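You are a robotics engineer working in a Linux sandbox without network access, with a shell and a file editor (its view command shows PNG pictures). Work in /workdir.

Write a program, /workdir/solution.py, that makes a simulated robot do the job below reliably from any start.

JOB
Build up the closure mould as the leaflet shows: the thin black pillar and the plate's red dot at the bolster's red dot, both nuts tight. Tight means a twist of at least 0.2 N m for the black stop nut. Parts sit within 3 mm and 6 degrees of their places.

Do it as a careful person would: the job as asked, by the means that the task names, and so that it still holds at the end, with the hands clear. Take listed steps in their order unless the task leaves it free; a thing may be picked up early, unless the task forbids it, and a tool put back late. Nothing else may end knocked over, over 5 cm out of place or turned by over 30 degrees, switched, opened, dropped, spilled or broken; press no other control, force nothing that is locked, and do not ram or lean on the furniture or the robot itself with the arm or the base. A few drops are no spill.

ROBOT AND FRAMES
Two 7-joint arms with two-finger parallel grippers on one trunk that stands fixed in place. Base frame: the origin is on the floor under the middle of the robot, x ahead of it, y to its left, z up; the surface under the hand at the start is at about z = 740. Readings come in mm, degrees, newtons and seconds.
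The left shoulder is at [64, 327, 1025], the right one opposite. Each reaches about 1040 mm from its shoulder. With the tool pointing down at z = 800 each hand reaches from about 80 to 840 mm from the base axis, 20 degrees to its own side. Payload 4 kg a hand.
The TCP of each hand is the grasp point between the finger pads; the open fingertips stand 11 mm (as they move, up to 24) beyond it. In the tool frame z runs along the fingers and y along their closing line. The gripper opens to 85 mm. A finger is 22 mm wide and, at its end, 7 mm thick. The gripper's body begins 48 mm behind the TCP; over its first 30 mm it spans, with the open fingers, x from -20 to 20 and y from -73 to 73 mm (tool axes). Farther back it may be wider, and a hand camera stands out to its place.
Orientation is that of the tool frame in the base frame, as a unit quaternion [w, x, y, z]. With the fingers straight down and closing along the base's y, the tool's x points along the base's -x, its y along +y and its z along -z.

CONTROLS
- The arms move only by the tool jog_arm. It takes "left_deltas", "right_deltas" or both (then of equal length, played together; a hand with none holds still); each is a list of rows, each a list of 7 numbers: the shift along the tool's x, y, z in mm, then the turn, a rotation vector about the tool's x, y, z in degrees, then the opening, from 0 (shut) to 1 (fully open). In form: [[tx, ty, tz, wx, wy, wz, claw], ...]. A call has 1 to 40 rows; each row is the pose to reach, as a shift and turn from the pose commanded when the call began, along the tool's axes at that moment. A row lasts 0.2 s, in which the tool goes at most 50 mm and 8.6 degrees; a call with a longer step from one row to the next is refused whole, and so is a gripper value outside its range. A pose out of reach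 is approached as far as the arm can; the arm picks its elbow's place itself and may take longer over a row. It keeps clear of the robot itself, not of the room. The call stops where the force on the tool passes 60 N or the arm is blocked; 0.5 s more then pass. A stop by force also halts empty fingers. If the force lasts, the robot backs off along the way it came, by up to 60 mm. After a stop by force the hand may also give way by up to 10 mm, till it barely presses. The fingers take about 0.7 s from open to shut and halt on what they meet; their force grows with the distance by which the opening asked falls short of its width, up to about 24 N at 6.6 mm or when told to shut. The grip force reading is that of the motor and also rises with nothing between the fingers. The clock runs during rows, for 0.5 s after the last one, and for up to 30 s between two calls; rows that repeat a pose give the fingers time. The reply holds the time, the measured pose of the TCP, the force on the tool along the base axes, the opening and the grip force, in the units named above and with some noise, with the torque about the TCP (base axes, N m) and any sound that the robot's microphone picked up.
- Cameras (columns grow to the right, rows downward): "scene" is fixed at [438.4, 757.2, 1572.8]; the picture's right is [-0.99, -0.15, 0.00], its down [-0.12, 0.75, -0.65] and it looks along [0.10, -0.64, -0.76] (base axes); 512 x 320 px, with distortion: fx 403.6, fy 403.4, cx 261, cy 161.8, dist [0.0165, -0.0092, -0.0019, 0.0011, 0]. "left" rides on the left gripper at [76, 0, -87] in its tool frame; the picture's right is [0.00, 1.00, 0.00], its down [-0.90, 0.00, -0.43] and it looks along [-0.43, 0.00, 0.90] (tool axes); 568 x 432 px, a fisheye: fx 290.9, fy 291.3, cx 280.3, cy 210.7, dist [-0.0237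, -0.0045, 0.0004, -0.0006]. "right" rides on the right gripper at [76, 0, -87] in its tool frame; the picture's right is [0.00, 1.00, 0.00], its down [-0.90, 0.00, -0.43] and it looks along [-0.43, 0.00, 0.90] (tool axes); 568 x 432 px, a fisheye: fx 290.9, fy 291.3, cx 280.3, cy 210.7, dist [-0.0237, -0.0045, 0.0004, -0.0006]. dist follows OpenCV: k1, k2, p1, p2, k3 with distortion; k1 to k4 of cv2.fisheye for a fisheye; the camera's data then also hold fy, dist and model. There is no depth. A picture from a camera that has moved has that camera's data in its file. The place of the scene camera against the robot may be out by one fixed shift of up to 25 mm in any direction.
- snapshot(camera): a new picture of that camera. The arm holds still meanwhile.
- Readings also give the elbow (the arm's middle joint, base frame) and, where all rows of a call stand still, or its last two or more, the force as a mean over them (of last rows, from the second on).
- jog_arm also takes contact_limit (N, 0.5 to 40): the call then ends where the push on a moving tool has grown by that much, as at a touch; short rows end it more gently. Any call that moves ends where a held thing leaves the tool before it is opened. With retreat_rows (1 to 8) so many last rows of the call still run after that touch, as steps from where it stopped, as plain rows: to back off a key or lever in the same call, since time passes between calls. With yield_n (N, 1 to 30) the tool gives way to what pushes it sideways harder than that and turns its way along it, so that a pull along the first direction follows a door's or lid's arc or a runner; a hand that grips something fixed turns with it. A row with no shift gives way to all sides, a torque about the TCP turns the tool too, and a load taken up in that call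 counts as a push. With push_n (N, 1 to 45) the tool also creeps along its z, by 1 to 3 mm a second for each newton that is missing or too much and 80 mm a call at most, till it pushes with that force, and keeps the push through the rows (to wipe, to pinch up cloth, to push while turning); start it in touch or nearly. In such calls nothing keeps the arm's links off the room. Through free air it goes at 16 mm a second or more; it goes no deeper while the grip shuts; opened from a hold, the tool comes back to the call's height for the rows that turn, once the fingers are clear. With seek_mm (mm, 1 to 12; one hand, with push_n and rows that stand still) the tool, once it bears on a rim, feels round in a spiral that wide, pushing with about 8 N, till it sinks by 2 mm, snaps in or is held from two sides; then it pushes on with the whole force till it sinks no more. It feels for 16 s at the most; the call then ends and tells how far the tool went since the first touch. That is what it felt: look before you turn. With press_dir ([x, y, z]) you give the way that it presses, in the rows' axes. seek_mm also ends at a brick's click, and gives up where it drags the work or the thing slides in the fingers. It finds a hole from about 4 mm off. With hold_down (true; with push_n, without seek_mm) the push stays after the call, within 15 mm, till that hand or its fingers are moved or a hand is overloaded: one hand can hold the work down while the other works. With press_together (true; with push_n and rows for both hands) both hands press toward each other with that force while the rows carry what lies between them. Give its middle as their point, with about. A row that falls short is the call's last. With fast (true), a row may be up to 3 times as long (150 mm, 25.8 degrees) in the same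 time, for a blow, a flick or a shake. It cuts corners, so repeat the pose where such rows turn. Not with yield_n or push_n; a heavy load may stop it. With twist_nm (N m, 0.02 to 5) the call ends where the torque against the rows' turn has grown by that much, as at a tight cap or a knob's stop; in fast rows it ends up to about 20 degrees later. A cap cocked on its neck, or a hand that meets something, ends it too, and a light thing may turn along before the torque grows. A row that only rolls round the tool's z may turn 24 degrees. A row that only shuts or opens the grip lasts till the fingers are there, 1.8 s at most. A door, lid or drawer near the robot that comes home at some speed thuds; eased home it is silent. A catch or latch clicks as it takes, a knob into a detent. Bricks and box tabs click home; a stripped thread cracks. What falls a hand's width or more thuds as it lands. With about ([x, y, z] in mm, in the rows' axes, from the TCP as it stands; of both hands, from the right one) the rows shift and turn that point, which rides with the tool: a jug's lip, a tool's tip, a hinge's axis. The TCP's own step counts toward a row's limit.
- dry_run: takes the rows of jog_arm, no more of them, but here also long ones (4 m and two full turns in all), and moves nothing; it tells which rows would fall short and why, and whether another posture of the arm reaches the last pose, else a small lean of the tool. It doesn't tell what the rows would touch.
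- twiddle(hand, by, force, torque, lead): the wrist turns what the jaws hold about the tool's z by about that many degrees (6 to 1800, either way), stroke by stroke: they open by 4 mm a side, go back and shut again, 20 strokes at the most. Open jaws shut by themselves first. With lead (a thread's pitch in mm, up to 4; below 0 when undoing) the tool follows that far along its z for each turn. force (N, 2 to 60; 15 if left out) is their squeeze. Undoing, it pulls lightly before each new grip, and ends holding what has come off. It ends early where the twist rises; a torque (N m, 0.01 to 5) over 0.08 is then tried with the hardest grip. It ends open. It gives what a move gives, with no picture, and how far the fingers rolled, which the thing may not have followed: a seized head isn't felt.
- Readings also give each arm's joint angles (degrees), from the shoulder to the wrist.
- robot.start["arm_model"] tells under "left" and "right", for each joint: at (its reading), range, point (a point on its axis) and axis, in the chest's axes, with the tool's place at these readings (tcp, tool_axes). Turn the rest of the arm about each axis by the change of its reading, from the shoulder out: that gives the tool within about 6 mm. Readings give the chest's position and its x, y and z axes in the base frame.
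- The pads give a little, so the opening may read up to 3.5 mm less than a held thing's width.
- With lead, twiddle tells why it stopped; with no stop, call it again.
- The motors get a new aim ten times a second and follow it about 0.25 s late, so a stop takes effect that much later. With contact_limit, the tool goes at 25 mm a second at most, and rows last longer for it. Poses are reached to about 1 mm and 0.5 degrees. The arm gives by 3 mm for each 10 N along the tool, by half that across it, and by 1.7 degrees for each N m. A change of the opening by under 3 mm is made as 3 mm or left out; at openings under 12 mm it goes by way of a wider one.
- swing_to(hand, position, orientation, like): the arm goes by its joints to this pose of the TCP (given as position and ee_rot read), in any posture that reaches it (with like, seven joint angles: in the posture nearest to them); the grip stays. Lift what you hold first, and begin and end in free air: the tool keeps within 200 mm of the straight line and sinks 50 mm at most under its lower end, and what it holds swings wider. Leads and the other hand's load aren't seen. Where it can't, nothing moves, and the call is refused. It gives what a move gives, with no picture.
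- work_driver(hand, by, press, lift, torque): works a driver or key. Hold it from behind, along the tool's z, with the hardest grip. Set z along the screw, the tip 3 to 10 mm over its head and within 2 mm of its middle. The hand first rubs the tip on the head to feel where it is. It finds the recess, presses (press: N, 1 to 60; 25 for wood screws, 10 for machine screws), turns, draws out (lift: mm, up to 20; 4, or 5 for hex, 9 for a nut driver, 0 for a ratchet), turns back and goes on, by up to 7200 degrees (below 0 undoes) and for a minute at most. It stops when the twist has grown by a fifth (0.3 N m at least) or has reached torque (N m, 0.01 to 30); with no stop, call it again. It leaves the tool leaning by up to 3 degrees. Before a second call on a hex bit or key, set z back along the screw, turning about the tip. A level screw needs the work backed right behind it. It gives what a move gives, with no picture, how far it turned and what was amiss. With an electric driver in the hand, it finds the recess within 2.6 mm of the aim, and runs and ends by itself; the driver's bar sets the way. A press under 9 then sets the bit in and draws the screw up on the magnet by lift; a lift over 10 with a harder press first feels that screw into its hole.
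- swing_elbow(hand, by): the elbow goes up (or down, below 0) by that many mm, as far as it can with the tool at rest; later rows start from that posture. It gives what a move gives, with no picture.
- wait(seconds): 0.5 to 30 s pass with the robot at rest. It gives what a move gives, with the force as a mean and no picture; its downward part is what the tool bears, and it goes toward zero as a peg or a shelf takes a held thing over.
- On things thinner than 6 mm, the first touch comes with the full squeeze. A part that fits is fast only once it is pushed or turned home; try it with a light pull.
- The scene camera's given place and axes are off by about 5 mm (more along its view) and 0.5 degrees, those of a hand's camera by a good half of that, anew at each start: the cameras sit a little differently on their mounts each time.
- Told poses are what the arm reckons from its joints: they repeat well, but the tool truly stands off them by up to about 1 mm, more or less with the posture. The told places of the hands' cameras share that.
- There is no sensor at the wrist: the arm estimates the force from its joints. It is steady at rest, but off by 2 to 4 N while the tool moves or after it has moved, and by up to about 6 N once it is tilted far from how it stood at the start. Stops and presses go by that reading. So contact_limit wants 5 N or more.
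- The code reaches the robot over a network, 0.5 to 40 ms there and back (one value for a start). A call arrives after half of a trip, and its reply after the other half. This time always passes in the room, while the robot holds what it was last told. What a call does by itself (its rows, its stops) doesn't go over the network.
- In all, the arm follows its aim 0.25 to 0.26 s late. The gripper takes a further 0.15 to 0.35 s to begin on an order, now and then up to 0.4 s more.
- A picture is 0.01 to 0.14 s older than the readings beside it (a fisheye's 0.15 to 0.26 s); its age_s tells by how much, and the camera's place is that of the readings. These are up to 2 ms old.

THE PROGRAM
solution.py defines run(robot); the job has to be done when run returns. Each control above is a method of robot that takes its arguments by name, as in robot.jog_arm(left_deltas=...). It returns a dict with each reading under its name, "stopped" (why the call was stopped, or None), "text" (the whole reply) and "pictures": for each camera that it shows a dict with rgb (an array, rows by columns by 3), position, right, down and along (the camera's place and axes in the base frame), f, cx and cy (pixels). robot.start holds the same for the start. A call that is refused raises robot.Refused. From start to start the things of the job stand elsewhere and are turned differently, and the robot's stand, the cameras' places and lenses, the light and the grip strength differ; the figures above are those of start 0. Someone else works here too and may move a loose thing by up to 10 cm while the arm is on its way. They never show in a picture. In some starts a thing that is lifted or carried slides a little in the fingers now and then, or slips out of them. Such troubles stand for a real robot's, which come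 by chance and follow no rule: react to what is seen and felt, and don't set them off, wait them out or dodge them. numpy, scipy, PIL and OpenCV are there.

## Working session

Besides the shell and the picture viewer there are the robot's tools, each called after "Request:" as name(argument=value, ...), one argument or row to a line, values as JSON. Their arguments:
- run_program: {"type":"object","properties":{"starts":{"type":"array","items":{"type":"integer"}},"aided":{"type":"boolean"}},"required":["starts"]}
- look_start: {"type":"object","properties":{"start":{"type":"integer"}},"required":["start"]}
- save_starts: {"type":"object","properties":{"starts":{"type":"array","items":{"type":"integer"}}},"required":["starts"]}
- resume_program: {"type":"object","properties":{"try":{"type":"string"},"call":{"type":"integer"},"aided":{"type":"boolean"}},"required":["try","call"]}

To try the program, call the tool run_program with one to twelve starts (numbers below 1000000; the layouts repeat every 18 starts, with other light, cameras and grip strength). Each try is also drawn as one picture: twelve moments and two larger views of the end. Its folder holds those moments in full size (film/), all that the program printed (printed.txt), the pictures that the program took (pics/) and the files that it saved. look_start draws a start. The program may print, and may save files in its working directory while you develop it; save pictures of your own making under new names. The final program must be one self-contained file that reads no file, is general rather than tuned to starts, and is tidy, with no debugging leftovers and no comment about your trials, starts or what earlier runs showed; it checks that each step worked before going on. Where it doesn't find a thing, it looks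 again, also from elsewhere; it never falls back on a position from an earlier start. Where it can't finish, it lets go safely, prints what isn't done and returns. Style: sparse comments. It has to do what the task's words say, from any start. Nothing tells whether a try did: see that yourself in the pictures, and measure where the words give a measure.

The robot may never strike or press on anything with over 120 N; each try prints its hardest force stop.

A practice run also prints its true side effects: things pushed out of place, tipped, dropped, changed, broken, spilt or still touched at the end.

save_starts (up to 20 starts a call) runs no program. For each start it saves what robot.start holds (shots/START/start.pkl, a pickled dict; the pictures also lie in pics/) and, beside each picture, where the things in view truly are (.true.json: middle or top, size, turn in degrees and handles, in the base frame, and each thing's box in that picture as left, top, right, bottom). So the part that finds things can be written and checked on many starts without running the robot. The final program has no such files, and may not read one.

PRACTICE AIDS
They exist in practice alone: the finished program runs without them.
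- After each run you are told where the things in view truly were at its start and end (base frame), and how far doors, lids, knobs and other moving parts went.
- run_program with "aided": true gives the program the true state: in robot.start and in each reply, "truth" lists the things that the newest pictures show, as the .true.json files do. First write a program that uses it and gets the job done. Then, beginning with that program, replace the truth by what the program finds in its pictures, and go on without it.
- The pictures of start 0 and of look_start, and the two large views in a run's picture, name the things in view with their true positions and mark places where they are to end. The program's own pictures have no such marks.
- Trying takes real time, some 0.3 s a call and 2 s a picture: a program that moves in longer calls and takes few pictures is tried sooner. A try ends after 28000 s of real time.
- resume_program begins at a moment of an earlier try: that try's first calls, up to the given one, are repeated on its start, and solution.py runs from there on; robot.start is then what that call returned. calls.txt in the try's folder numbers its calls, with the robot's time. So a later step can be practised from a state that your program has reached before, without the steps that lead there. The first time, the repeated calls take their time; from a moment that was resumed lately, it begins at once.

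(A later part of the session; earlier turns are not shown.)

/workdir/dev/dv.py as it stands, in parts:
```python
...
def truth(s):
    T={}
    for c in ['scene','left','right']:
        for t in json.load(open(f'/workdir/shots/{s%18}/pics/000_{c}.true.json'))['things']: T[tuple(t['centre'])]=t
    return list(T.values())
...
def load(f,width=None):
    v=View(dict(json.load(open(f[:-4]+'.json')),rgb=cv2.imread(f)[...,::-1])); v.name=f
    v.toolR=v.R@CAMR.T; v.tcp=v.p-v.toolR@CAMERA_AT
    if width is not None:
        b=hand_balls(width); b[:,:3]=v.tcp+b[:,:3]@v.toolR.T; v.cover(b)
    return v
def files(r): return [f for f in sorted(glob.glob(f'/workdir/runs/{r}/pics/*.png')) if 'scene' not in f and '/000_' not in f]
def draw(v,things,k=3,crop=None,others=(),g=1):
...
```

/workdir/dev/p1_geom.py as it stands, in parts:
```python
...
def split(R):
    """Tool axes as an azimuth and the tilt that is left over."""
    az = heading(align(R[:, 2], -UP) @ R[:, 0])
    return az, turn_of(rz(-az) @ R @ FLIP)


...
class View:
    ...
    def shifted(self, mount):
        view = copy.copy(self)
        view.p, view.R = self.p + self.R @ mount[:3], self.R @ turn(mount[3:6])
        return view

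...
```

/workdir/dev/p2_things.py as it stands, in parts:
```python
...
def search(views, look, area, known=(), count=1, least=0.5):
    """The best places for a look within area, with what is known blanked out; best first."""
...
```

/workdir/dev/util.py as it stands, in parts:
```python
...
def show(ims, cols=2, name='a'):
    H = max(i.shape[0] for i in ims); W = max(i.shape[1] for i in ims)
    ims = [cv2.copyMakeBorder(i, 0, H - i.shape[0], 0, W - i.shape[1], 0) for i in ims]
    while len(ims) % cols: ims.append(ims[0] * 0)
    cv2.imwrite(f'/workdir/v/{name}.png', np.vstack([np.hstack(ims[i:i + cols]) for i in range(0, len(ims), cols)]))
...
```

```bash
cd /workdir; cat dev/p2_things.py
```

```text
# ---------------------------------------------------------------- the things

def rod(r, z0, z1, edges='', x=0.0):
    return SimpleNamespace(x=x, a=r, b=None, z0=z0, z1=z1, edges=edges)


def block(a, b, z0, z1, edges=''):
    return SimpleNamespace(x=0.0, a=a, b=b, z0=z0, z1=z1, edges=edges)


def circle(x, y, z, r, n=28):
    a = np.arange(n) * 2 * np.pi / n
    return np.column_stack([x + r * np.cos(a), y + r * np.sin(a), np.full(n, z), -np.sin(a), np.cos(a), 0 * a])


def segment(p, q, gap=2.5):
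    p, q = np.array(p, float), np.array(q, float)
    n = int(np.clip(np.linalg.norm(q - p) / gap, 1, 24))
    s = (np.arange(n)[:, None] + 1) / (n + 1)
    return np.hstack([p + s * (q - p), np.tile(unit(q - p), (n, 1))])


def oblong(x, y, z, a, b):
    c = [(x + a, y + b, z), (x - a, y + b, z), (x - a, y - b, z), (x + a, y - b, z)]
    return np.vstack([segment(c[i - 1], c[i]) for i in range(4)])


CORNERS = [(-1, -1), (-1, 1), (1, 1), (1, -1)]
POCKETS = [(33.0 * a, 27.0 * b) for a, b in CORNERS]
BORES = [(76.0 * a, 46.0 * b) for a, b in CORNERS]
STUDS = [(-80.0, 0.0), (80.0, 0.0)]
SLOTS = [-78.0, -26.0, 26.0, 78.0]
DECK = 52.0

# Each thing stands on z = 0. Edges to fit: top, bottom, sides; 'o' keeps the outline only.
SOLIDS = {
    'bolster': [block(97.5, 65.5, 0, DECK), block(121, 65.5, 0, 10)] + [rod(4, DECK, DECK + 43, x=x) for x, _ in STUDS],
    'plate': [block(95.6, 61.7, 0, 4, 't'), rod(5.5, 4, 20), rod(9.7, 20, 39, 's')],
    'rack': [block(105, 20, 0, 30.5, 't')],
    'leaflet': [block(212, 3, 0, 300)],
    'core': [block(14, 14, 0, 14, 'ts'), rod(11, 14, 70, 's'), rod(9.3, 70, 72, 't')],
    'pillar': [rod(8, 0, 81.5, 's'), rod(6.7, 81.5, 83, 't')],
    'thin pillar': [rod(7, 0, 81.5, 's'), rod(5.8, 81.5, 83, 't')],
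    'spring': [rod(12.7, 1, 23, 'tbso')],
    'ring': [rod(15, 0, 6), rod(17.5, 6, 16, 'ts')],
    'nut': [rod(7.8, 0, 22.3, 'bso'), rod(13.9, 22.3, 33.7, 'tbso')],
}
MARKS = {
    'bolster': [oblong(x, y, DECK, 15.5, 15.5) for x, y in POCKETS] + [circle(-55.2, -56.2, DECK, 5.3)]
    + [circle(x, y, DECK, 9.1 if k else 8.0) for k, (x, y) in enumerate(BORES)],
    'plate': [circle(x, y, 4, 15.9) for x, y in POCKETS] + [circle(-57.3, -53.5, 4, 5.2)]
    + [circle(x, y, 4, 9.0 if k else 8.0) for k, (x, y) in enumerate(BORES)] + [circle(x, y, 4, 5.4) for x, y in STUDS],
    'ring': [circle(0, 0, 16, 12)],
}


class Thing:
    def __init__(self, kind, p, R=None):
        self.kind, self.p, self.R = kind, np.array(p, float), np.eye(3) if R is None else R
        self.solids = SOLIDS.get(kind, [])

    @property
    def yaw(self):
        return heading(self.R[:, 0])

    @property
    def upright(self):
        return self.R[2, 2] > 0.95

    @property
    def middle(self):
        return self.place([0, 0, max(s.z1 for s in self.solids) / 2])

    def place(self, local):
        return self.p + np.asarray(local, float) @ self.R.T

    def moved(self, p, R):
        other = copy.copy(self)
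        other.p, other.R = np.array(p, float), R
        return other

    def distance(self, pts):
        q = (pts - self.p) @ self.R
        best = np.inf
        for s in self.solids:
            x, y = q[..., 0] - s.x, q[..., 1]
            d = [np.hypot(x, y) - s.a] if s.b is None else [abs(x) - s.a, abs(y) - s.b]
            d = np.array(d + [abs(q[..., 2] - (s.z0 + s.z1) / 2) - (s.z1 - s.z0) / 2])
            best = np.minimum(best, np.sqrt((np.maximum(d, 0) ** 2).sum(0)) + np.minimum(d.max(0), 0))
        return best

    def hulls(self, margin=0.0):
        """Points round each solid."""
        return [self.place(np.vstack([circle(s.x, 0, z, s.a + margin, 10) if s.b is None
                                      else oblong(0, 0, z, s.a + margin, s.b + margin)[::2]
                                      for z in (s.z0, s.z1 + margin)])[:, :3]) for s in self.solids]

    def edges(self, eye, others=()):
        """Points and tangents of the edges that can be seen from eye."""
        e = (eye - self.p) @ self.R
        found = list(MARKS.get(self.kind, []))
        for s in self.solids:
            for z in [z for z, key in ((s.z1, 't'), (s.z0, 'b')) if key in s.edges]:
                found.append(circle(s.x, 0, z, s.a, 36) if s.b is None else oblong(0, 0, z, s.a, s.b))
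            if 's' in s.edges and s.b is not None:
                found += [segment((a * s.a, b * s.b, s.z0), (a * s.a, b * s.b, s.z1), 4) for a, b in CORNERS]
            elif 's' in s.edges and np.hypot(e[0], e[1]) > 1.5 * s.a:
                for sign in (-1, 1):
                    rim = rz(heading(e) + sign * np.degrees(np.arccos(s.a / np.hypot(e[0], e[1]))))[:, 0] * s.a
                    found.append(segment(at(rim, s.z0), at(rim, s.z1), 3.5))
        found = np.vstack(found)
        pts, tangents = self.place(found[:, :3]), found[:, 3:] @ self.R.T
        back = unit(eye - pts)
        across = np.cross(back, tangents)
        keep = np.linalg.norm(across, axis=1) > 0.25
        ray = pts[:, None] + np.arange(1.5, 95, 1.5)[:, None] * back[:, None]
        keep &= self.distance(ray).min(1) > -0.3
        for other in others:
            if other.distance(ray[:, ::8]).min() < 10:
                keep &= other.distance(ray).min(1) > 0.7
        if 'o' in self.solids[0].edges:
            line = pts[:, None] + np.arange(-40, 40, 1.0)[:, None] * back[:, None]
            aside = 0.6 * unit(across)[:, None]
            keep &= np.maximum(self.distance(line + aside).min(1), self.distance(line - aside).min(1)) > 0
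        return pts[keep], tangents[keep]


# ---------------------------------------------------------------- finding things

def disc(r0, r1, centres=((0, 0),)):
    g = grid(-r1, r1 + 0.1, -r1, r1 + 0.1, 0, min(1.0, r1 / 4))[..., :2].reshape(-1, 2)
    g = g[(np.hypot(*g.T) >= r0) & (np.hypot(*g.T) <= r1)]
    return np.vstack([g + c for c in centres])


def patch(x0, x1, y0, y1):
    return grid(x0, x1 + 0.1, y0, y1 + 0.1, 0, 1.0 if x1 - x0 < 80 else 2.0)[..., :2].reshape(-1, 2)


def frame(a, b, width):
    g = patch(-a - width, a + width, -b - width, b + width)
    return g[(abs(g[:, 0]) > a) | (abs(g[:, 1]) > b)]


def holed(a, b, holes):
    g = patch(-a, a, -b, b)
    for centres, r in holes:
        g = g[np.linalg.norm(g[:, None] - np.array(centres), axis=2).min(1) > r]
    return g


def pose_on_table(kind, x, y, yaw, lying=False):
    if kind == 'leaflet':
        return Thing(kind, [x, y, TABLE], rz(yaw) @ turn([-30, 0, 0]))
    if not lying:
        return Thing(kind, [x, y, TABLE], rz(yaw))
    thing = Thing(kind, [0, 0, 0], rz(yaw) @ turn([0, 90, 0]))
    return thing.moved([x, y, TABLE + max(s.a for s in thing.solids)] - thing.middle, thing.R)


# Looks from above: grid step, yaw step, yaw period and layers of (colour, height, points, weight).
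LOOKS = {
    'bolster': (3, 3, 360, [('steel', DECK, holed(94, 62, [(BORES, 11), (POCKETS, 21)]), 0.4),
                            ('dark', DECK, disc(0, 6, BORES), 0.25), ('red', DECK, disc(0, 4, [(-55, -56)]), 0.2),
                            ('mat', 0, frame(135, 95, 12), 0.15)]),
    'plate': (3, 3, 360, [('steel', 4, holed(93, 59, [(BORES, 11), (POCKETS, 18), ([(0, 0)], 20)]), 0.35),
                          ('mat', 4, disc(0, 11, POCKETS), 0.25), ('red', 4, disc(0, 4, [(-57, -53.5)]), 0.2),
                          ('mat', 0, frame(100, 66, 8), 0.2)]),
    'rack': (2, 2, 180, [('steel', 30, holed(103, 18, [([(x, 0) for x in SLOTS], 11)]), 0.6),
                         ('steel', 30, frame(107, 22, 6), -0.6), ('mat', 0, frame(115, 32, 8), 0.4)]),
    'leaflet': (4, 2, 360, [('steel', 15, patch(-206, 206, 2, 14), 0.4), ('steel', 50, patch(-206, 206, 20, 40), 0.2),
                            ('mat', 0, patch(-210, 210, -16, -4), 0.3),
                            ('mat', 15, np.vstack([patch(216, 230, 0, 16), patch(-230, -216, 0, 16)]), 0.1)]),
    'core': (1.5, 10, 90, [('steel', 72, disc(0, 9), 0.65), ('steel', 72, disc(13, 17), -0.45),
                           ('steel', 14, holed(13, 13, [([(0, 0)], 12)]), 0.35), ('steel', 14, frame(16, 16, 4), -0.25)]),
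    'spring': (1.5, 360, 360, [('blue', 22, disc(9.5, 12.5), 0.6), ('blue', 12, disc(9.5, 12.5), 0.4),
                               ('blue', 12, disc(19, 23), -0.6)]),
    'ring': (1.5, 360, 360, [('gold', 16, disc(12.5, 17), 1.0), ('gold', 12, disc(21, 25), -0.6)]),
    'nut': (1.5, 360, 360, [('dark', 30, disc(6, 13), 0.7), ('dark', 10, disc(0, 7), 0.3),
                            ('dark', 30, disc(16, 20), -0.8)]),
    'lying nut': (1.5, 8, 360, [('dark', 14, patch(6, 16, -13, 13), 0.5), ('dark', 14, patch(-16, 4, -7, 7), 0.5),
                                ('dark', 14, np.vstack([patch(-17, 2, 10, 15), patch(-17, 2, -15, -10)]), -0.5),
                                ('dark', 14, frame(20, 17, 4), -0.5)]),
}


def search(views, look, area, known=(), count=1, least=0.5):
    """The best places for a look within area, with what is known blanked out; best first."""
    step, yaw_step, period, layers = LOOKS[look]
    masks = []
    for view in views:
        masks.append(view.open.copy())
        for hull in (h for thing in known for h in thing.hulls(2.0)):
            if ((hull - view.p) @ view.R[:, 2]).max() > 0:
                cv2.fillConvexPoly(masks[-1], cv2.convexHull(view.project(hull).astype(np.int32)), 0)
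    size = int(max(np.hypot(*pts.T).max() for _, _, pts, _ in layers) / step) + 2
    x0, x1, y0, y1 = np.array(area) + np.array([-1, 1, -1, 1]) * size * step
    fields = []
    for colour, z, _, _ in layers:
        pts = grid(x0, x1, y0, y1, TABLE + z, step)
        total = weight = 0
        for view, mask in zip(views, masks):
            w = view.sample(mask, pts) * unit(view.p - pts)[..., 2].astype(np.float32) ** 4
            total, weight = total + w * view.sample(view.maps[colour], pts), weight + w
        seen = np.minimum(weight / 0.05, 1)
        fields.append((total / (weight + 1e-6) * seen, seen))
    best = np.full(fields[0][0].shape, -1.0)
    best_yaw = np.zeros(best.shape)
    for yaw in np.arange(0, period, yaw_step):
        score = 0
        for (_, _, pts, gain), (value, seen) in zip(layers, fields):
            cells = np.rint(pts @ rz(yaw)[:2, :2].T / step).astype(int) + size
            kernel = np.zeros((2 * size + 1, 2 * size + 1), np.float32)
            np.add.at(kernel, (cells[:, 1], cells[:, 0]), 1 / len(pts))
            score = score + gain * cv2.filter2D(value, -1, kernel) / np.maximum(cv2.filter2D(seen, -1, kernel), 0.7)
        best_yaw[score > best] = yaw
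        best = np.maximum(best, score)
    best, best_yaw = best[size:-size, size:-size], best_yaw[size:-size, size:-size]
    xy = grid(x0, x1, y0, y1, 0, step)[size:-size, size:-size]
    found = []
    while len(found) < count and best.max() > least:
        k = np.unravel_index(best.argmax(), best.shape)
        thing = pose_on_table(look.replace('lying ', ''), *xy[k][:2], best_yaw[k], look.startswith('lying'))
        thing.score = float(best[k])
        found.append(thing)
        best[np.linalg.norm(xy - xy[k], axis=2) < 24] = -1
    return found


def edge_profiles(view, uv, normals, span):
    """Edge strength along the normals, every half pixel."""
    t = np.arange(-span - 2, span + 2.1, 0.5)
    tangents = normals[:, ::-1] * [1, -1]
    line = uv[:, None] + t[:, None] * normals[:, None]
    colour = 0
    for k in (-1.5, 0, 1.5):
        q = (line + k * tangents[:, None]).astype(np.float32)
        colour = colour + cv2.remap(view.rgb, q[..., 0], q[..., 1], cv2.INTER_LINEAR) / 3
    slope = ndimage.gaussian_filter1d(colour, 1.3, axis=1, order=1)[:, 4:-4] * 2
    grey = slope.mean(2, keepdims=True)
    return np.sqrt(grey[..., 0] ** 2 + 4 * ((slope - grey) ** 2).mean(2))


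def fit(thing, views, slack, pivot=None, others=(), masked=True, mount_slack=None):
    """Fits the thing's edges to the pictures.

    slack is the doubt about its pose: three shifts and three turns, about pivot = (point, axes).
    With mount_slack the camera's place on the hand is fitted too.
    Returns the fitted thing, with the share of its edges that were found, and the mount's correction.
    """
    origin, axes = pivot or (thing.middle, np.eye(3))
    sigma = np.r_[slack, np.zeros(6) if mount_slack is None else mount_slack]
    free = np.flatnonzero(sigma)
    rng = np.random.default_rng(0)

    def posed(u):
        x = np.zeros(12)
        x[free] = u * sigma[free]
        S = turn(axes @ x[3:6])
        return thing.moved(origin + axes @ x[:3] + S @ (thing.p - origin), S @ thing.R), x[6:]

    u, share = np.zeros(len(free)), 0.0
    for span, scatter in ((22, 1.0), (8, 0.25), (4, 0), (2.5, 0), (2, 0)):
        now, mount = posed(u)
        nudged = [posed(u + 0.01 * d) for d in np.eye(len(u))]
        rates, profiles = [], []
        for view in views:
            cam = view.shifted(mount)
            pts, tangents = now.edges(cam.p, others)
            if len(pts) == 0:
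                continue
            keep = cam.sample(view.open if masked else view.lens, pts[None])[0] > 0.5
            pts, tangents = pts[keep], tangents[keep]
            if len(pts) == 0:
                continue
            uv = cam.project(pts)
            normals = unit(cam.project(pts + 0.1 * tangents) - uv)[:, ::-1] * [1, -1]
            local = (pts - now.p) @ now.R
            rates.append(np.stack([((view.shifted(m).project(t.place(local)) - uv) * normals).sum(1) * 100
                                   for t, m in nudged], 1))
            profiles.append(edge_profiles(view, uv, normals, span))
        if sum(map(len, rates)) < 15:
            share = 0.0
            break
        rates, profiles = np.vstack(rates), np.vstack(profiles)
        each = np.arange(len(rates))
        if scatter:
            worth = ndimage.gaussian_filter1d(profiles / (profiles + 8), 2.5 * scatter + 0.5, axis=1)
            worth = np.pad(worth - np.median(worth, axis=1, keepdims=True), ((0, 0), (1, 1)))
            tries = np.zeros((1, len(u)))
            for size, n in ((1.0, 250), (0.4, 50), (0.15, 25), (0.06, 15)):
                tries = np.vstack([tries] + [c + size * scatter * rng.standard_normal((n * (12 // len(tries)), len(u)))
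                                             for c in tries])
                cells = np.clip(np.rint(2 * (tries @ rates.T + span)).astype(int) + 1, 0, worth.shape[1] - 1)
                merit = worth[each, cells].mean(1) - 0.004 * ((u + tries) ** 2).sum(1)
                tries = tries[np.argsort(-merit)[:12]]
            u = u + tries[0]
            continue
        offsets = np.arange(-span, span + 0.1, 0.5)
        k = np.clip((profiles * np.exp(-0.5 * (offsets / span) ** 2)).argmax(1), 1, len(offsets) - 2)
        a, b, c = profiles[each, k - 1], profiles[each, k], profiles[each, k + 1]
        gap = offsets[k] + 0.5 * np.clip(0.5 * (a - c) / np.minimum(a - 2 * b + c, -1e-6), -1, 1)
        trust = ramp(b, 1.5, 6) * (b >= np.maximum(a, c))
        d = np.zeros(len(u))
        for _ in range(6):
            w = trust / (1 + ((gap - rates @ d) / 0.6) ** 2)
            d = np.linalg.solve(rates.T @ (rates * w[:, None]) + np.eye(len(u)), rates.T @ (w * gap) - u)
        u = u + d
        share = float(np.mean((abs(gap - rates @ d) < 1.0) & (trust > 0.4)))
    result, mount = posed(u)
    result.share = share
    return result, mount
```

```bash
cd /workdir; cat dev/p3_arm.py; cat dev/ex3.py; cat dev/log.py dev/util.py dev/dv.py dev/vw.py dev/t3.py
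```

```text
# ---------------------------------------------------------------- the arms

def tip_length(width):
    """How far the fingertips stand beyond the TCP."""
    return np.sqrt(57.15 ** 2 - (width / 2 - 5.5) ** 2) - 32.8


def hand_balls(width):
    """The hand as balls (x, y, z, radius) in the tool frame."""
    w, t = width / 2, tip_length(width)
    elbow = (56 + 0.22 * w, -63 - 0.5 * w)
    bars = [((w + 3.5, t - 3.5), (w + 3.5, t - 35), 11, 3.5),
            ((w + 10.5, t - 9), (w + 10.5, t - 37), 10, 3.5),
            ((w + 7, t - 44), (w + 25, t - 49), 14, 7),
            ((w + 7, t - 48), (13, -75), 19.5, 7),
            ((w + 25, t - 49), elbow, 15, 7),
            ((0, -62), (14, -62), 20, 14),
            ((0, -85), (30, -80), 20, 14),
            ((0, -125), (0, -330), 0, 42)]
    balls = [(79, 0, -95, 22), (-48, 0, -90, 17), (-48, 0, -106, 17),
             (56, -26, -152, 24), (56, 0, -152, 24), (56, 26, -152, 24)]
    for a, b, half, r in bars:
        for y, z in np.linspace(a, b, int(apart(a, b) / (1.6 * r)) + 2):
            for x in np.linspace(r - half, half - r, int(half / r) + 1) if half else [0]:
                balls += [(x, y, z, r), (x, -y, z, r)] if y else [(x, y, z, r)]
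    return np.array(balls, float)


class Arm:
    def __init__(self, robot, name):
        self.robot, self.name = robot, name
        self.side = 1 if name == 'left' else -1
        model, start = robot.start['arm_model'][name], robot.start
        points = np.array(model['point'])
        self.shoulder = np.array(start['chest position']) + at(points[0], points[1][2])
        self.upper = np.linalg.norm(points[3] - points[1])
        self.fore = np.linalg.norm(points[5] - points[3])
        self.hand = np.linalg.norm(np.array(model['tcp']) - points[5])
        self.swing_sign = np.sign(model['axis'][0][2])
        self.roll_sign = -np.sign(np.dot(model['axis'][6], model['tool_axes'][2]))
        self.mount = np.zeros(6)
        self.opening = 85.0
        self.read(start)

    def read(self, reply):
        self.reply = reply
        self.p = np.array(reply[self.name + '_position'], float)
        self.R = Rotation.from_quat(np.roll(reply[self.name + '_ee_rot'], -1)).as_matrix()
        self.width = float(reply[self.name + '_width'])
        self.force = np.array(reply[self.name + '_ft_force'], float)
        self.joints = np.array(reply[self.name + '_joint angles'], float)
        self.stopped = reply['stopped']
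        return reply

    def bearing(self, p, R):
        return heading(p - self.hand * R[:, 2] - self.shoulder)

    def strain(self, p, R):
        """Zero for an easy pose, one at the limit of reach or of a wrist joint."""
        line = p - self.hand * R[:, 2] - self.shoulder
        d = np.linalg.norm(line)
        reach = (d - (self.upper + self.fore - 60)) / 48
        if reach > 1 or d < 280:
            return max(reach, 2.0)
        along = (d * d + self.upper ** 2 - self.fore ** 2) / (2 * d)
        lift = unit(UP - unit(line) * unit(line)[2])
        fore = unit(line - unit(line) * along - lift * np.sqrt(max(self.upper ** 2 - along ** 2, 0)))
        bend = np.degrees(np.arccos(np.clip(fore @ R[:, 2], -1, 1)))
        hinge = unit(np.cross(fore, R[:, 2]))
        across = unit(np.cross(UP, line))
        twist = np.degrees(np.arccos(np.clip(hinge @ across, -1, 1)))
        roll = np.degrees(np.arccos(np.clip(-hinge @ R[:, 1], -1, 1)))
        return max(0.0, reach, (40 - bend) / 20, (bend - 95) / 17, (twist - 60) / 45, (roll - 100) / 55)

    def jog(self, poses, **options):
        """Plays (position, axes) rows, given in the base frame."""
        p, R = self.p, self.R
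        claw = float(np.clip(self.opening / 85, 0, 1))
        for first in range(0, len(poses), 40):
            chunk = poses[first:first + 40]
            rows = [[*map(float, R.T @ (q - p)), *map(float, turn_of(R.T @ S)), claw] for q, S in chunk]
            self.read(self.robot.jog_arm(**{self.name + '_deltas': rows}, **options))
            p, R = chunk[-1]
            if self.stopped:
                break
        return not self.stopped

    def rows(self, goals, step=45.0):
        """Straight rows through the goals, turning the way that keeps the last joint off its stops."""
        poses, p, R = [], self.p, self.R
        az, tilt = split(R)
        roll = self.roll_sign * self.joints[6]
        roll += wrap(az - self.bearing(p, R) - roll)
        for q, S in goals:
            new_az, new_tilt = split(S)
            new_roll = wrap(new_az - self.bearing(q, S))
            swing = wrap(self.bearing(q, S) - self.bearing(p, R)) + new_roll - roll
            angle = abs(swing) if not (tilt.any() or new_tilt.any()) else np.hypot(swing, np.linalg.norm(new_tilt - tilt))
            n = int(max(np.linalg.norm(q - p) / step, angle / 7.8)) + 1
            for s in np.arange(1, n + 1) / n:
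                poses.append((p + s * (q - p), rz(az + s * swing) @ turn(tilt + s * (new_tilt - tilt)) @ FLIP))
            p, R, az, tilt, roll = q, S, new_az, new_tilt, new_roll
        return poses

    def go(self, *goals, step=45.0, **options):
        return self.jog(self.rows(goals, step), **options)

    def unfold(self, p, R):
        """Goes to a pose in the plain elbow-up posture."""
        like = [float(self.swing_sign * self.bearing(p, R)), 30.0, 0.0, 80.0, 0.0, 60.0, 0.0]
        quat = np.roll(Rotation.from_matrix(R).as_quat(), 1)
        try:
            self.read(self.robot.swing_to(hand=self.name, position=p.tolist(), orientation=quat.tolist(), like=like))
        except self.robot.Refused as e:
            print('refused', e)
            self.go((p, R))


def run(robot):
    arms = [Arm(robot, n) for n in ('left', 'right')]
    facing, edge = find_bench([View(p) for p in robot.start['pictures'].values()])
    B = rz(facing)
    def pose(arm, side):
        c = B @ [edge + 150, side, 1120]
        for pull in np.arange(0, 1, 0.02):
            q = c + pull * (at(arm.shoulder, c[2]) - c)
            R = tool(facing, 25)
            if arm.strain(q - R @ CAMERA_AT, R) < 0.8:
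                break
        return pull, q - R @ CAMERA_AT, R
    def park(arm):
        a = arm.side * 55 + 0.5 * facing
        return at(arm.shoulder, 1080) + rz(a) @ [430, 0, 0], tool(a)
    for arm in arms:
        arm.unfold(*park(arm))
        log(arm.name, arm.reply['time_s'], arm.joints, arm.stopped, arm.p)
    sides = [450, 270, 90, -90, -270, -450]
    owner = {s: min(arms, key=lambda a: apart(a.shoulder, B @ [edge + 150, s, 0])) for s in sides}
    for arm in arms:
        for s in sides[::arm.side]:
            if owner[s] is arm:
                pull, p, R = pose(arm, s)
                arm.opening = 0 if robot.start['right_position'][2] % 2 < 1 else 85
                arm.go((p, R))
                r = robot.snapshot(camera=arm.name)
                log(arm.name, s, round(pull, 2), arm.joints, arm.stopped, np.round(arm.p - p, 1), arm.width, list(r))
        arm.go(park(arm))


def log(*a):
    with open('log.txt', 'a') as f:
        print(*[np.round(x, 2) if isinstance(x, (np.ndarray, float)) else x for x in a], file=f)


np.set_printoptions(suppress=True, linewidth=200)
import sys, glob, json, pickle
sys.path.insert(0, '/workdir/dev')
import numpy as np, cv2
def pic(run, n):
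    d = glob.glob(f'/workdir/runs/{run}*')[0]
    f = glob.glob(f'{d}/pics/{n}*.png')[0]
    p = json.load(open(f[:-4] + '.json'))
    p['rgb'] = cv2.imread(f)[..., ::-1].copy()
    return p
def plane(cam, o, ex, ey, xr, yr, k=4, grid=10):
    xs = np.arange(xr[0], xr[1], 1 / k); ys = np.arange(yr[1], yr[0], -1 / k)
    X, Y = np.meshgrid(xs, ys)
    P = np.array(o, float) + X[..., None] * np.array(ex, float) + Y[..., None] * np.array(ey, float)
    uv = cam.project(P).astype(np.float32)
    im = cv2.remap(cam.rgb, uv[..., 0], uv[..., 1], cv2.INTER_CUBIC)[..., ::-1].copy()
    if grid:
        for x in range(int(np.ceil(xr[0] / grid)) * grid, int(xr[1]), grid):
            for y in range(int(np.ceil(yr[0] / grid)) * grid, int(yr[1]), grid):
                c = (int(round((x - xr[0]) * k)), int(round((yr[1] - y) * k)))
                big = x % (5 * grid) == 0 and y % (5 * grid) == 0
                cv2.circle(im, c, 2 if big else 1, (0, 0, 255) if big else (0, 255, 255), -1)
    return im
def show(ims, cols=2, name='a'):
    H = max(i.shape[0] for i in ims); W = max(i.shape[1] for i in ims)
    ims = [cv2.copyMakeBorder(i, 0, H - i.shape[0], 0, W - i.shape[1], 0) for i in ims]
    while len(ims) % cols: ims.append(ims[0] * 0)
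    cv2.imwrite(f'/workdir/v/{name}.png', np.vstack([np.hstack(ims[i:i + cols]) for i in range(0, len(ims), cols)]))
def gam(im, g=0.6):
    return (255 * (im / 255.0) ** g).astype(np.uint8)
from util import *
import time
for _f in ('p1_geom','p2_things','p3_arm'): exec(compile(open(f'/workdir/dev/{_f}.py').read(),_f,'exec'))
np.set_printoptions(suppress=True,precision=2,linewidth=200)
def truth(s):
    T={}
    for c in ['scene','left','right']:
        for t in json.load(open(f'/workdir/shots/{s%18}/pics/000_{c}.true.json'))['things']: T[tuple(t['centre'])]=t
    return list(T.values())
CAMR=np.array([[0,1,0],[-.9026,0,-.4305],[-.4305,0,.9026]]).T
def load(f,width=None):
    v=View(dict(json.load(open(f[:-4]+'.json')),rgb=cv2.imread(f)[...,::-1])); v.name=f
    v.toolR=v.R@CAMR.T; v.tcp=v.p-v.toolR@CAMERA_AT
    if width is not None:
        b=hand_balls(width); b[:,:3]=v.tcp+b[:,:3]@v.toolR.T; v.cover(b)
    return v
def files(r): return [f for f in sorted(glob.glob(f'/workdir/runs/{r}/pics/*.png')) if 'scene' not in f and '/000_' not in f]
def draw(v,things,k=3,crop=None,others=(),g=1):
    im=cv2.resize(gam(v.rgb[...,::-1],g),None,fx=k,fy=k,interpolation=cv2.INTER_CUBIC)
    for t,col in zip(things,[(0,0,255),(0,255,255),(255,0,255)]*20):
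        P,_=t.edges(v.p,others)
        for q in v.project(P): cv2.circle(im,(int(round((q[0]+.5)*k-.5)),int(round((q[1]+.5)*k-.5))),1 if k>2.5 else 0,col,-1)
    if crop:
        c=(v.project(things[0].middle)*k).astype(int); h=int(crop*k)
        im=cv2.copyMakeBorder(im,h,h,h,h,0); c=np.clip(c,0,[im.shape[1]-2*h,im.shape[0]-2*h]); im=im[c[1]:c[1]+2*h,c[0]:c[0]+2*h].copy()
    return im
import sys,cv2,numpy as np
# usage: vw.py run scale cols name... 
run=sys.argv[1]; k=float(sys.argv[2]); cols=int(sys.argv[3])
import glob
run=glob.glob(f'/workdir/runs/{run}*')[0]
ims=[]
for n in sys.argv[4:]:
    crop=None
    if ':' in n:
        n,c=n.split(':'); crop=[int(v) for v in c.split(',')]
    f=(glob.glob(f'{run}/pics/{n}*.png')+glob.glob(f'{run}/{n}*.png')+glob.glob(f'{run}/film/{n}*'))[0]
    i=cv2.imread(f)
    if crop: i=i[crop[1]:crop[3],crop[0]:crop[2]]
    i=cv2.resize(i,None,fx=k,fy=k,interpolation=cv2.INTER_CUBIC)
    cv2.putText(i,n,(5,20),0,0.6,(0,255,255),2)
    ims.append(i)
H=max(i.shape[0] for i in ims);W=max(i.shape[1] for i in ims)
ims=[cv2.copyMakeBorder(i,0,H-i.shape[0],0,W-i.shape[1],0) for i in ims]
while len(ims)%cols: ims.append(ims[0]*0)
cv2.imwrite('/workdir/v/a.png',np.vstack([np.hstack(ims[i:i+cols]) for i in range(0,len(ims),cols)]))
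from dv import *
ims=[]
for s in (0,2,3,9,11,16):
    w=float(open(f'/workdir/runs/006_start{s}/log.txt').readlines()[3].split("['")[0].split()[-1])
    vs=[load(f,w) for f in files(f'006_start{s}')]
    a,e=find_bench(vs)
    c=np.array([[e,-650,0],[e,650,0],[e+560,650,0],[e+560,-650,0]])@rz(a).T
    area=(c[:,0].min(),c[:,0].max(),c[:,1].min(),c[:,1].max())
    known=[];T=truth(s)
    print('start',s)
    for look in ('bolster','leaflet','plate','rack','core','spring','ring','lying nut','nut'):
        t0=time.time()
        big=look in('bolster','leaflet','plate','rack')
        f=search(vs,look,area,known,2 if big else 6,.2)
        out=[]
        for t in f:
            d=min(T,key=lambda x:apart(x['centre'],t.middle))
            out.append(f"{t.score:.2f}"+(f"({t.p[0]:.0f},{t.p[1]:.0f},{t.yaw:.0f})" if big or 'nut' in look else f"[{apart(d['centre'],t.middle):.0f}]"))
        print('  ',look,f'{time.time()-t0:.1f}s',*out)
        if big: known.append(f[0])
        if look=='rack': known+=[Thing('pillar',f[0].place([x,0,6])) for x in SLOTS]
    if s in(0,3):
        v=vs[2]; ims+=[(v.rgb[...,::-1]*(.5+.5*v.open[...,None])).astype(np.uint8),(np.dstack([v.maps['steel'],v.maps['mat'],v.maps['dark']])*255).astype(np.uint8)]
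show(ims,2)
```

View /workdir/start0/pics/000_scene.png

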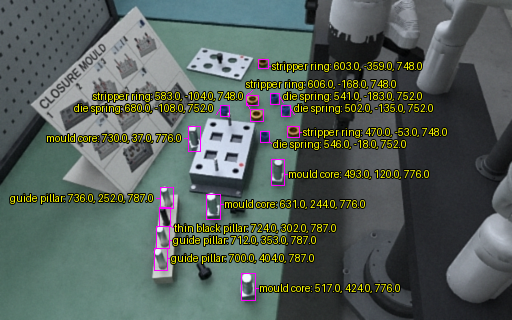

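```bash
cd /workdir; ls runs/006_start0 runs/006_start0/pics; cat runs/006_start0/log.txt; python dev/vw.py 006_start0 0.9 3 $(ls runs/006_start0/pics | grep png | grep -v 000_ | sed 's/.png//'); ls runs/004_start5/pics | grep png | tr '\n' ' '; cat runs/004_start5/printed.txt | head -50
```

```text
runs/006_start0:
calls.txt
film
film.png
log.txt
pics
printed.txt
solution.py

runs/006_start0/pics:
000_left.json
000_left.png
000_right.json
000_right.png
000_scene.json
000_scene.png
006_left.json
006_left.png
008_left.json
008_left.png
011_left.json
011_left.png
015_right.json
015_right.png
017_right.json
017_right.png
019_right.json
019_right.png
left 9.0 [-55.1  16.4   0.1  80.7  -0.1  83.    0.2] None [ 306.3  682.4 1080.1]
right 16.9 [-53.2  16.4   2.9  80.7  -0.9  83.1   1.1] None [ 306.4 -682.2 1080.5]
left 450 0.0 [-33.1  16.8 -19.8 100.4  -1.1  39.5  15.9] None [ 0.1 -0.3  0.8] 85.3 ['stopped', 'text', 'taken', 'truth', 'pictures']
left 270 0.0 [ -6.2  14.9 -18.9 103.2  15.   38.8 -20.6] None [-0.7  0.1 -0.4] 85.3 ['stopped', 'text', 'taken', 'truth', 'pictures']
left 90 0.0 [ 21.3  22.9 -15.8  91.3  27.2  48.5 -49.8] None [-0.2 -0.2 -0.4] 85.3 ['stopped', 'text', 'taken', 'truth', 'pictures']
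right -450 0.0 [-33.4  17.  -20.4 100.6  -0.5  39.2  15.3] None [ 0.4  0.7 -1. ] 85.3 ['stopped', 'text', 'taken', 'truth', 'pictures']
right -270 0.0 [ -4.3  14.7 -16.8 103.   14.6  39.2 -20.7] None [-0.8 -1.1  0.2] 85.3 ['stopped', 'text', 'taken', 'truth', 'pictures']
right -90 0.0 [ 22.2  22.4 -14.5  92.   26.4  47.5 -49.2] None [-1.1 -0.4  0.2] 85.3 ['stopped', 'text', 'taken', 'truth', 'pictures']
000_left.png 000_right.png 000_scene.png 004_left.png 006_left.png 008_left.png 011_left.png 013_left.png 015_left.png 018_left.png 020_left.png 022_left.png 025_left.png 027_left.png 029_left.png 031_left.png 034_left.png 036_left.png 038_left.png 041_left.png 043_left.png 046_left.png 048_left.png 051_left.png 055_left.png 058_left.png 061_left.png 064_left.png 068_right.png 071_right.png 073_right.png 075_right.png 078_right.png 080_right.png 082_right.png 085_right.png cmd [530.8  23.  946. ] 0 0 err [-0.7 -0.4 -0.1] [-0.11  0.    0.  ] [  7.9  50.  -56.6  68.2  40.3  81.2 120.4] None [ 0.4 -2.6 -0.7]
cmd [534.9  26.3 926.9] 60 0 err [1.2 0.3 0.6] [ 0.14  0.21 -0.25] [ 11.9  47.1 -43.2  69.1  31.2  75.4  66.8] None [-0.8 -1.9 -0.5]
cmd [558.6  67.4 897. ] 60 -20 err [-1.   0.8 -0.1] [-0.04 -0.18  0.14] [ -6.7  55.  -53.1  70.8  22.5  69.7  81.3] None [-1.6 -1.3 -0.9]
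cmd [525.8  63.7 901.1] 100 -15 err [ 0.1 -0.6 -0.5] [-0.25  0.05 -0.11] [ -2.1  39.9 -40.7  90.2  17.3  48.6  40.4] None [-0.1 -1.  -0.6]
cmd [529.7  24.9 926.9] 150 0 err [ 0.1 -0.2  0. ] [ 0.33 -0.09  0.45] [ 23.2  41.1 -19.   71.1  13.5  70.  -12.8] None [ 0.3 -0.6 -0.5]
cmd [489.4  48.2 877.1] 150 -20 err [0.5 0.1 0.6] [-0.1   0.2  -0.53] [ 16.   30.  -24.8 108.8  31.8  26.7 -31.8] None [-0.3 -1.9 -0.5]
cmd [587.7  -8.6 943.4] 150 20 err [-9.2  6.3 -6. ] [-1.82 -3.46  0.36] [ 32.   69.1  -2.8  10.    1.9 117.   -3.1] None [ 1.7 -0.9 -1.3]
cmd [485.9  23.  878.8] 180 -18 err [-0.8  0.1  0.9] [-0.13  0.05  0.1 ] [ 52.8  31.3  14.7 101.5   7.3  34.5 -46.6] None [-0.4 -0.6 -0.2]
cmd [485.   23.  978.8] 180 -18 err [ 0.4 -0.2 -0.3] [0.   0.05 0.  ] [ 52.7  23.6  14.3  92.8   7.5  50.6 -44.3] None [-1.2 -1.  -1.9]
cmd [502.6 -13.2 898.8] 230 -18 err [-0.3 -0.2 -0.7] [ 0.21  0.07 -0.01] [ 61.8  44.2  27.   75.   -0.4  64.7 -91.3] None [-0.2 -1.7 -0.3]
cmd [533.   19.2 926.9] 270 0 err [ 0.5  0.4 -0.6] [ 0.    0.16 -0.08] [  47.7   41.9   28.6   70.9  -19.7   72.  -109.2] None [-0.1 -1.9 -2. ]
cmd [533.  106.5 944.7] 270 25 err [ 0.4 -0.2  0.4] [-0.24 -0.11 -0.14] [ 22.7  30.8  18.3  91.3 -39.6  62.2 -76.9] None [-1.2 -1.6  0.2]
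cmd [557.  188.2 898.8] 270 0 err [-0.4  0.   0.2] [ 0.08 -0.24  0.16] [ 33.2  37.3  28.9  85.7 -19.2  61.8 -90.4] None [-1.4 -2.2 -1.1]
cmd [542.1 192.6 879.7] 200 0 err [-0.1  0.1  0.4] [ 0.13 -0.09 -0.08] [ 22.1  35.2   9.9  89.8  -6.8  55.5 -29.9] None [ 0.7 -0.5 -0.1]
cmd [580.9 184.2 905.6] 150 15 err [-0.1 -0.4 -0.2] [-0.13  0.26  0.11] [16.7 49.5 -1.3 58.   3.9 87.4 11.6] None [-0.2 -0.4 -1.1]
cmd [557.  240.6 862.1] 90 -15 err [-0.1  0.1  0.2] [-0.03 -0.24  0.03] [-15.7  40.3 -27.   91.7   2.8  49.6  82.9] None [-0.7 -1.   0.9]
cmd [429.  382.8 874.8] 90 0 err [0.2 0.7 0.4] [-0.16  0.16 -0.16] [-24.6  24.1 -21.3 114.   12.   44.3  86.5] None [-0.5 -1.5 -0.6]
cmd [429.  419.6 785.8] 90 -18 err [-0.2 -0.   0.4] [ 0.18  0.23 -0.12] [-46.2  42.4 -28.6 111.8   4.4  37.  109.3] None [-1.4 -1.1  0.6]
cmd [382.4 373.  785.8] 180 -18 err [ 0.3  0.5 -0.1] [-0.02  0.05  0.11] [-43.   37.8 -44.1 144.9 -60.5 -25.8  71.1] None [-0.1 -0.3 -1.1]
cmd [424.4 373.  831. ] 180 15 err [-0.2 -0.5 -0.3] [ 0.1  -0.41 -0.13] [ -36.8   46.3  -50.2  103.6 -144.3  -64.7  150.7] None [-1.7 -1.  -1. ]
cmd [429.  375.3 831.1] 270 20 err [0.7 0.6 0.5] [-0.2   0.4   0.42] [ -57.8   45.8  -54.7  112.2 -156.7  -44.5   83.6] None [-2.8 -1.7  0.2]
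cmd [ 450.  200. 1000.] 270 55 err [-1.3 -0.5 -0.6] [ 0.28 -0.37 -0.36] [ -61.9   69.4  -95.6  107.5 -156.   -53.1   60.1] None [-3.3  0.5 -1. ]
cmd [ 450.  400. 1050.] 200 0 err [-0.4  0.2 -0.5] [0.05 0.36 0.04] [ -57.3   50.1 -103.1   89.9 -130.8 -100.3  118.9] None [-0.6 -2.4 -2.2]
cmd [ 706.  -407.4  868.8] -90 -18 err [ 1.1 -0.1 -1.4] [ 0.06 -0.06  0.4 ] [-25.1  63.7 -33.7  42.5  12.1  81.2  96.1] None [ 1.4 -0.5 -1.1]
cmd [ 658.9 -360.   838.8] -180 -18 err [0.3 0.4 0.9] [ 0.15  0.05 -0.21] [-4.7 40.4 -1.8 91.8  0.1 30.   3.2] None [ 0.9 -0.8 -0.3]
cmd [ 696.2 -360.   867.8] -180 0 err [-0.7  0.5 -1.4] [-0.23 -0.   -0.11] [-2.8 53.5 -0.2 54.9  0.3 71.6  2.5] None [ 0.6  0.1 -0.2]
cmd [ 706.  -344.1  848.7] -270 0 err [ 0.1 -0.5  1.7] [ 0.08 -0.08 -0.  ] [  5.9  56.3  19.   53.5 -16.6  72.3 -79.9] None [-0.1 -1.5 -0.2]
cmd [ 706.  -409.7  867.8] -270 25 err [ 0.4 -0.3 -0.3] [-0.09  0.03  0.25] [-15.8  62.5   7.5  40.5 -30.   87.  -65.8] None [ 1.   0.  -0.6]
cmd [ 403.4 -235.5  832.7] -200 0 err [0.6 1.5 0.9] [ 0.02  0.11 -0.04] [ 16.1  25.6   1.  120.5  -0.9  33.9 -34.6] None [ 1.6 -1.7 -1.3]
cmd [ 467.7 -258.9  842.1] -200 35 err [-0.2 -0.4 -0.4] [ 0.15 -0.4  -0.36] [ -1.4  51.   -4.   77.4  -9.6  84.2 -18.5] None [-0.4 -2.4 -0.8]
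cmd [ 547.7 -214.9  846.1] -200 35 err [-0.3  0.8  0. ] [-0.02  0.33  0.23] [  3.2  61.8  -4.   52.  -11.2  98.4 -24.4] None [-1.2 -1.4 -1.7]
```

View /workdir/v/a.png

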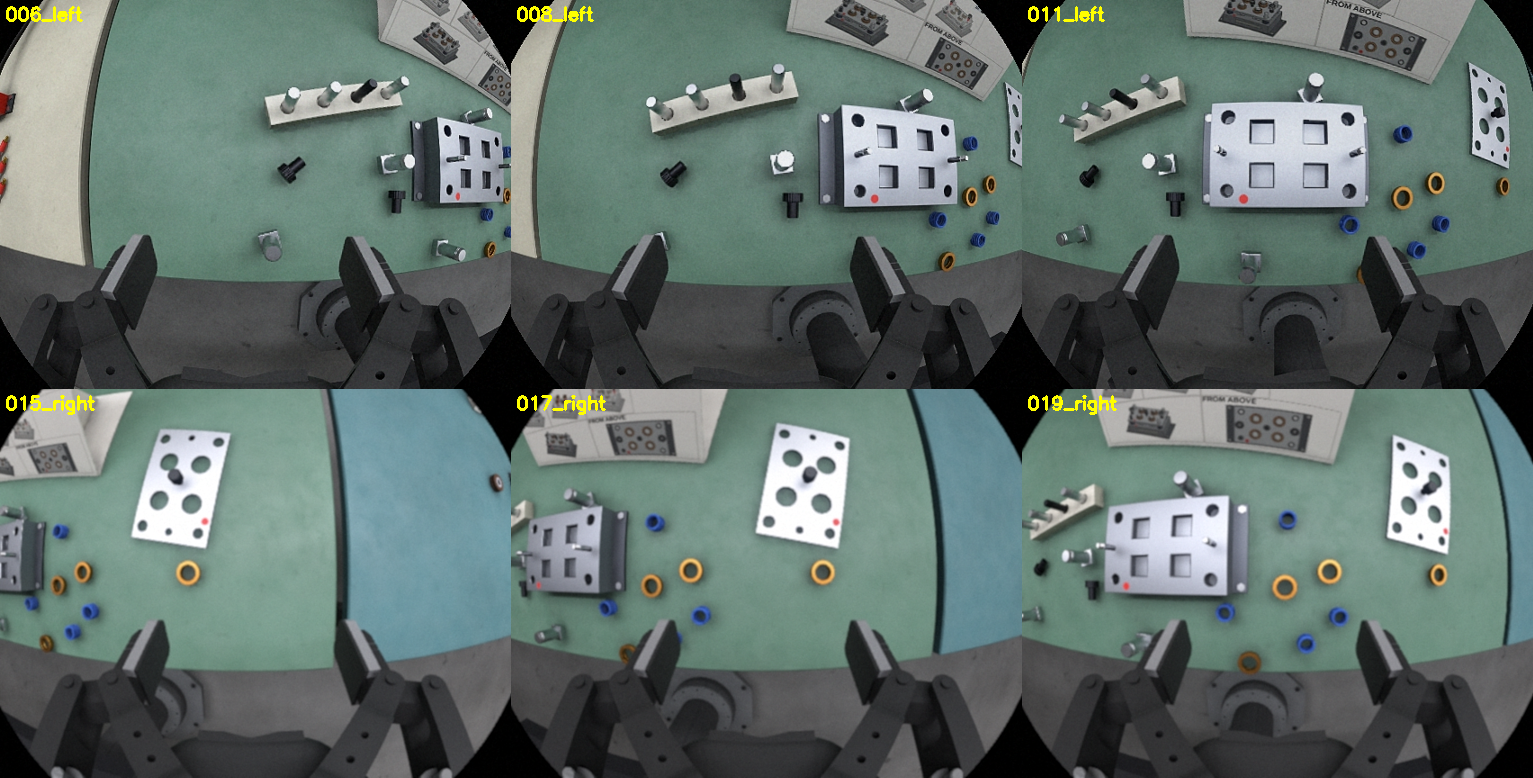

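```bash
cd /workdir/dev; cat > t4.py <<'E'
from dv import *
F={f.split('/')[-1][:3]:f for f in files('004_start5')}
V={k:load(f,85) for k,f in F.items()}
T=truth(5)
ks=['004','006','008','011','013','015','018','020','022','025','027','029']
b=search([V['022']],'bolster',(450,620,-60,100))[0]; print(b.p,b.yaw,b.score)
for k in ks:
    t0=time.time(); f,_=fit(b,[V[k]],[3,3,1.5,0,0,1.5]); print(k,f.p,round(f.yaw,2),round(f.share,2),round(time.time()-t0,2))
for sel in (ks,['006','013','027'],['004','006','013']):
    f,m=fit(b,[V[k] for k in sel],[3,3,0.2,0,0,1.5],mount_slack=[2,2,2,.4,.4,.4]); print(f.p,f.yaw,f.share,m)
    r=np.array([np.r_[g.p-f.p,g.yaw-f.yaw] for g in [fit(f,[V[k].shifted(m)],[1.5,1.5,1,0,0,.5])[0] for k in ks]]); print(r.mean(0),r.std(0),abs(r).max(0))
    if sel is ks: M=m; B=f
np.save('m004.npy',M)
show([draw(V[k].shifted(M),[B],2,190) for k in ('004','013')])
print([(t['name'],t['centre']) for t in T])
E
python t4.py
```

```text
[543.  18. 740.] -90.00000000000001 0.8290643692016602
004 [536.06  24.32 738.77] -89.89 0.78 0.07
006 [535.42  19.82 738.73] -89.95 0.86 0.05
008 [535.75  20.63 739.12] -89.68 0.87 0.06
011 [537.44  17.45 739.53] -89.91 0.86 0.05
013 [540.7   17.59 738.31] -89.93 0.77 0.06
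015 [541.56  18.13 739.37] -89.74 0.84 0.05
018 [541.06  17.33 737.93] -89.77 0.5 0.05
020 [542.72  19.16 740.1 ] -89.78 0.86 0.05
022 [543.48  19.14 739.39] -89.73 0.91 0.06
025 [543.83  23.09 739.79] -89.77 0.92 0.06
027 [541.19  25.54 737.96] -89.74 0.79 0.07
029 [542.56  23.98 737.36] -89.63 0.66 0.06
[539.39  21.65 739.97] -90.65961031703898 0.7118473895582329 [-1.86  2.65  0.09 -0.26 -0.29  0.77]
[-0.02  0.02 -0.27  0.06] [0.35 0.34 0.37 0.11] [0.8  0.82 1.   0.23]
[538.97  21.73 739.98] -89.95855319357531 0.786144578313253 [-1.89  2.72 -0.16 -0.29 -0.11  0.07]
[ 0.36 -0.05 -0.06  0.07] [0.39 0.45 0.4  0.1 ] [1.21 1.09 0.85 0.2 ]
[539.28  21.4  739.98] -90.22018717598063 0.7891566265060241 [-1.64  3.21  0.1  -0.06 -0.27  0.21]
[ 0.2   0.29 -0.2   0.15] [0.38 0.41 0.3  0.1 ] [0.73 0.92 0.66 0.31]
[('thin black pillar', [669.0, 187.0, 787.0]), ('die spring', [677.0, -92.0, 752.0]), ('guide pillar', [668.0, 135.0, 787.0]), ('die spring', [504.0, -199.0, 752.0]), ('guide pillar', [672.0, 291.0, 787.0]), ('die spring', [371.0, -153.0, 752.0]), ('guide pillar', [670.0, 239.0, 787.0]), ('die spring', [655.0, -159.0, 752.0]), ('mould core', [628.0, 372.0, 776.0]), ('stripper ring', [588.0, -223.0, 748.0]), ('mould core', [401.0, 108.0, 776.0]), ('stripper ring', [437.0, -155.0, 748.0]), ('mould core', [557.0, 198.0, 776.0]), ('stripper ring', [424.0, 18.0, 748.0]), ('mould core', [689.0, 31.0, 776.0]), ('stripper ring', [424.0, -243.0, 748.0])]
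```

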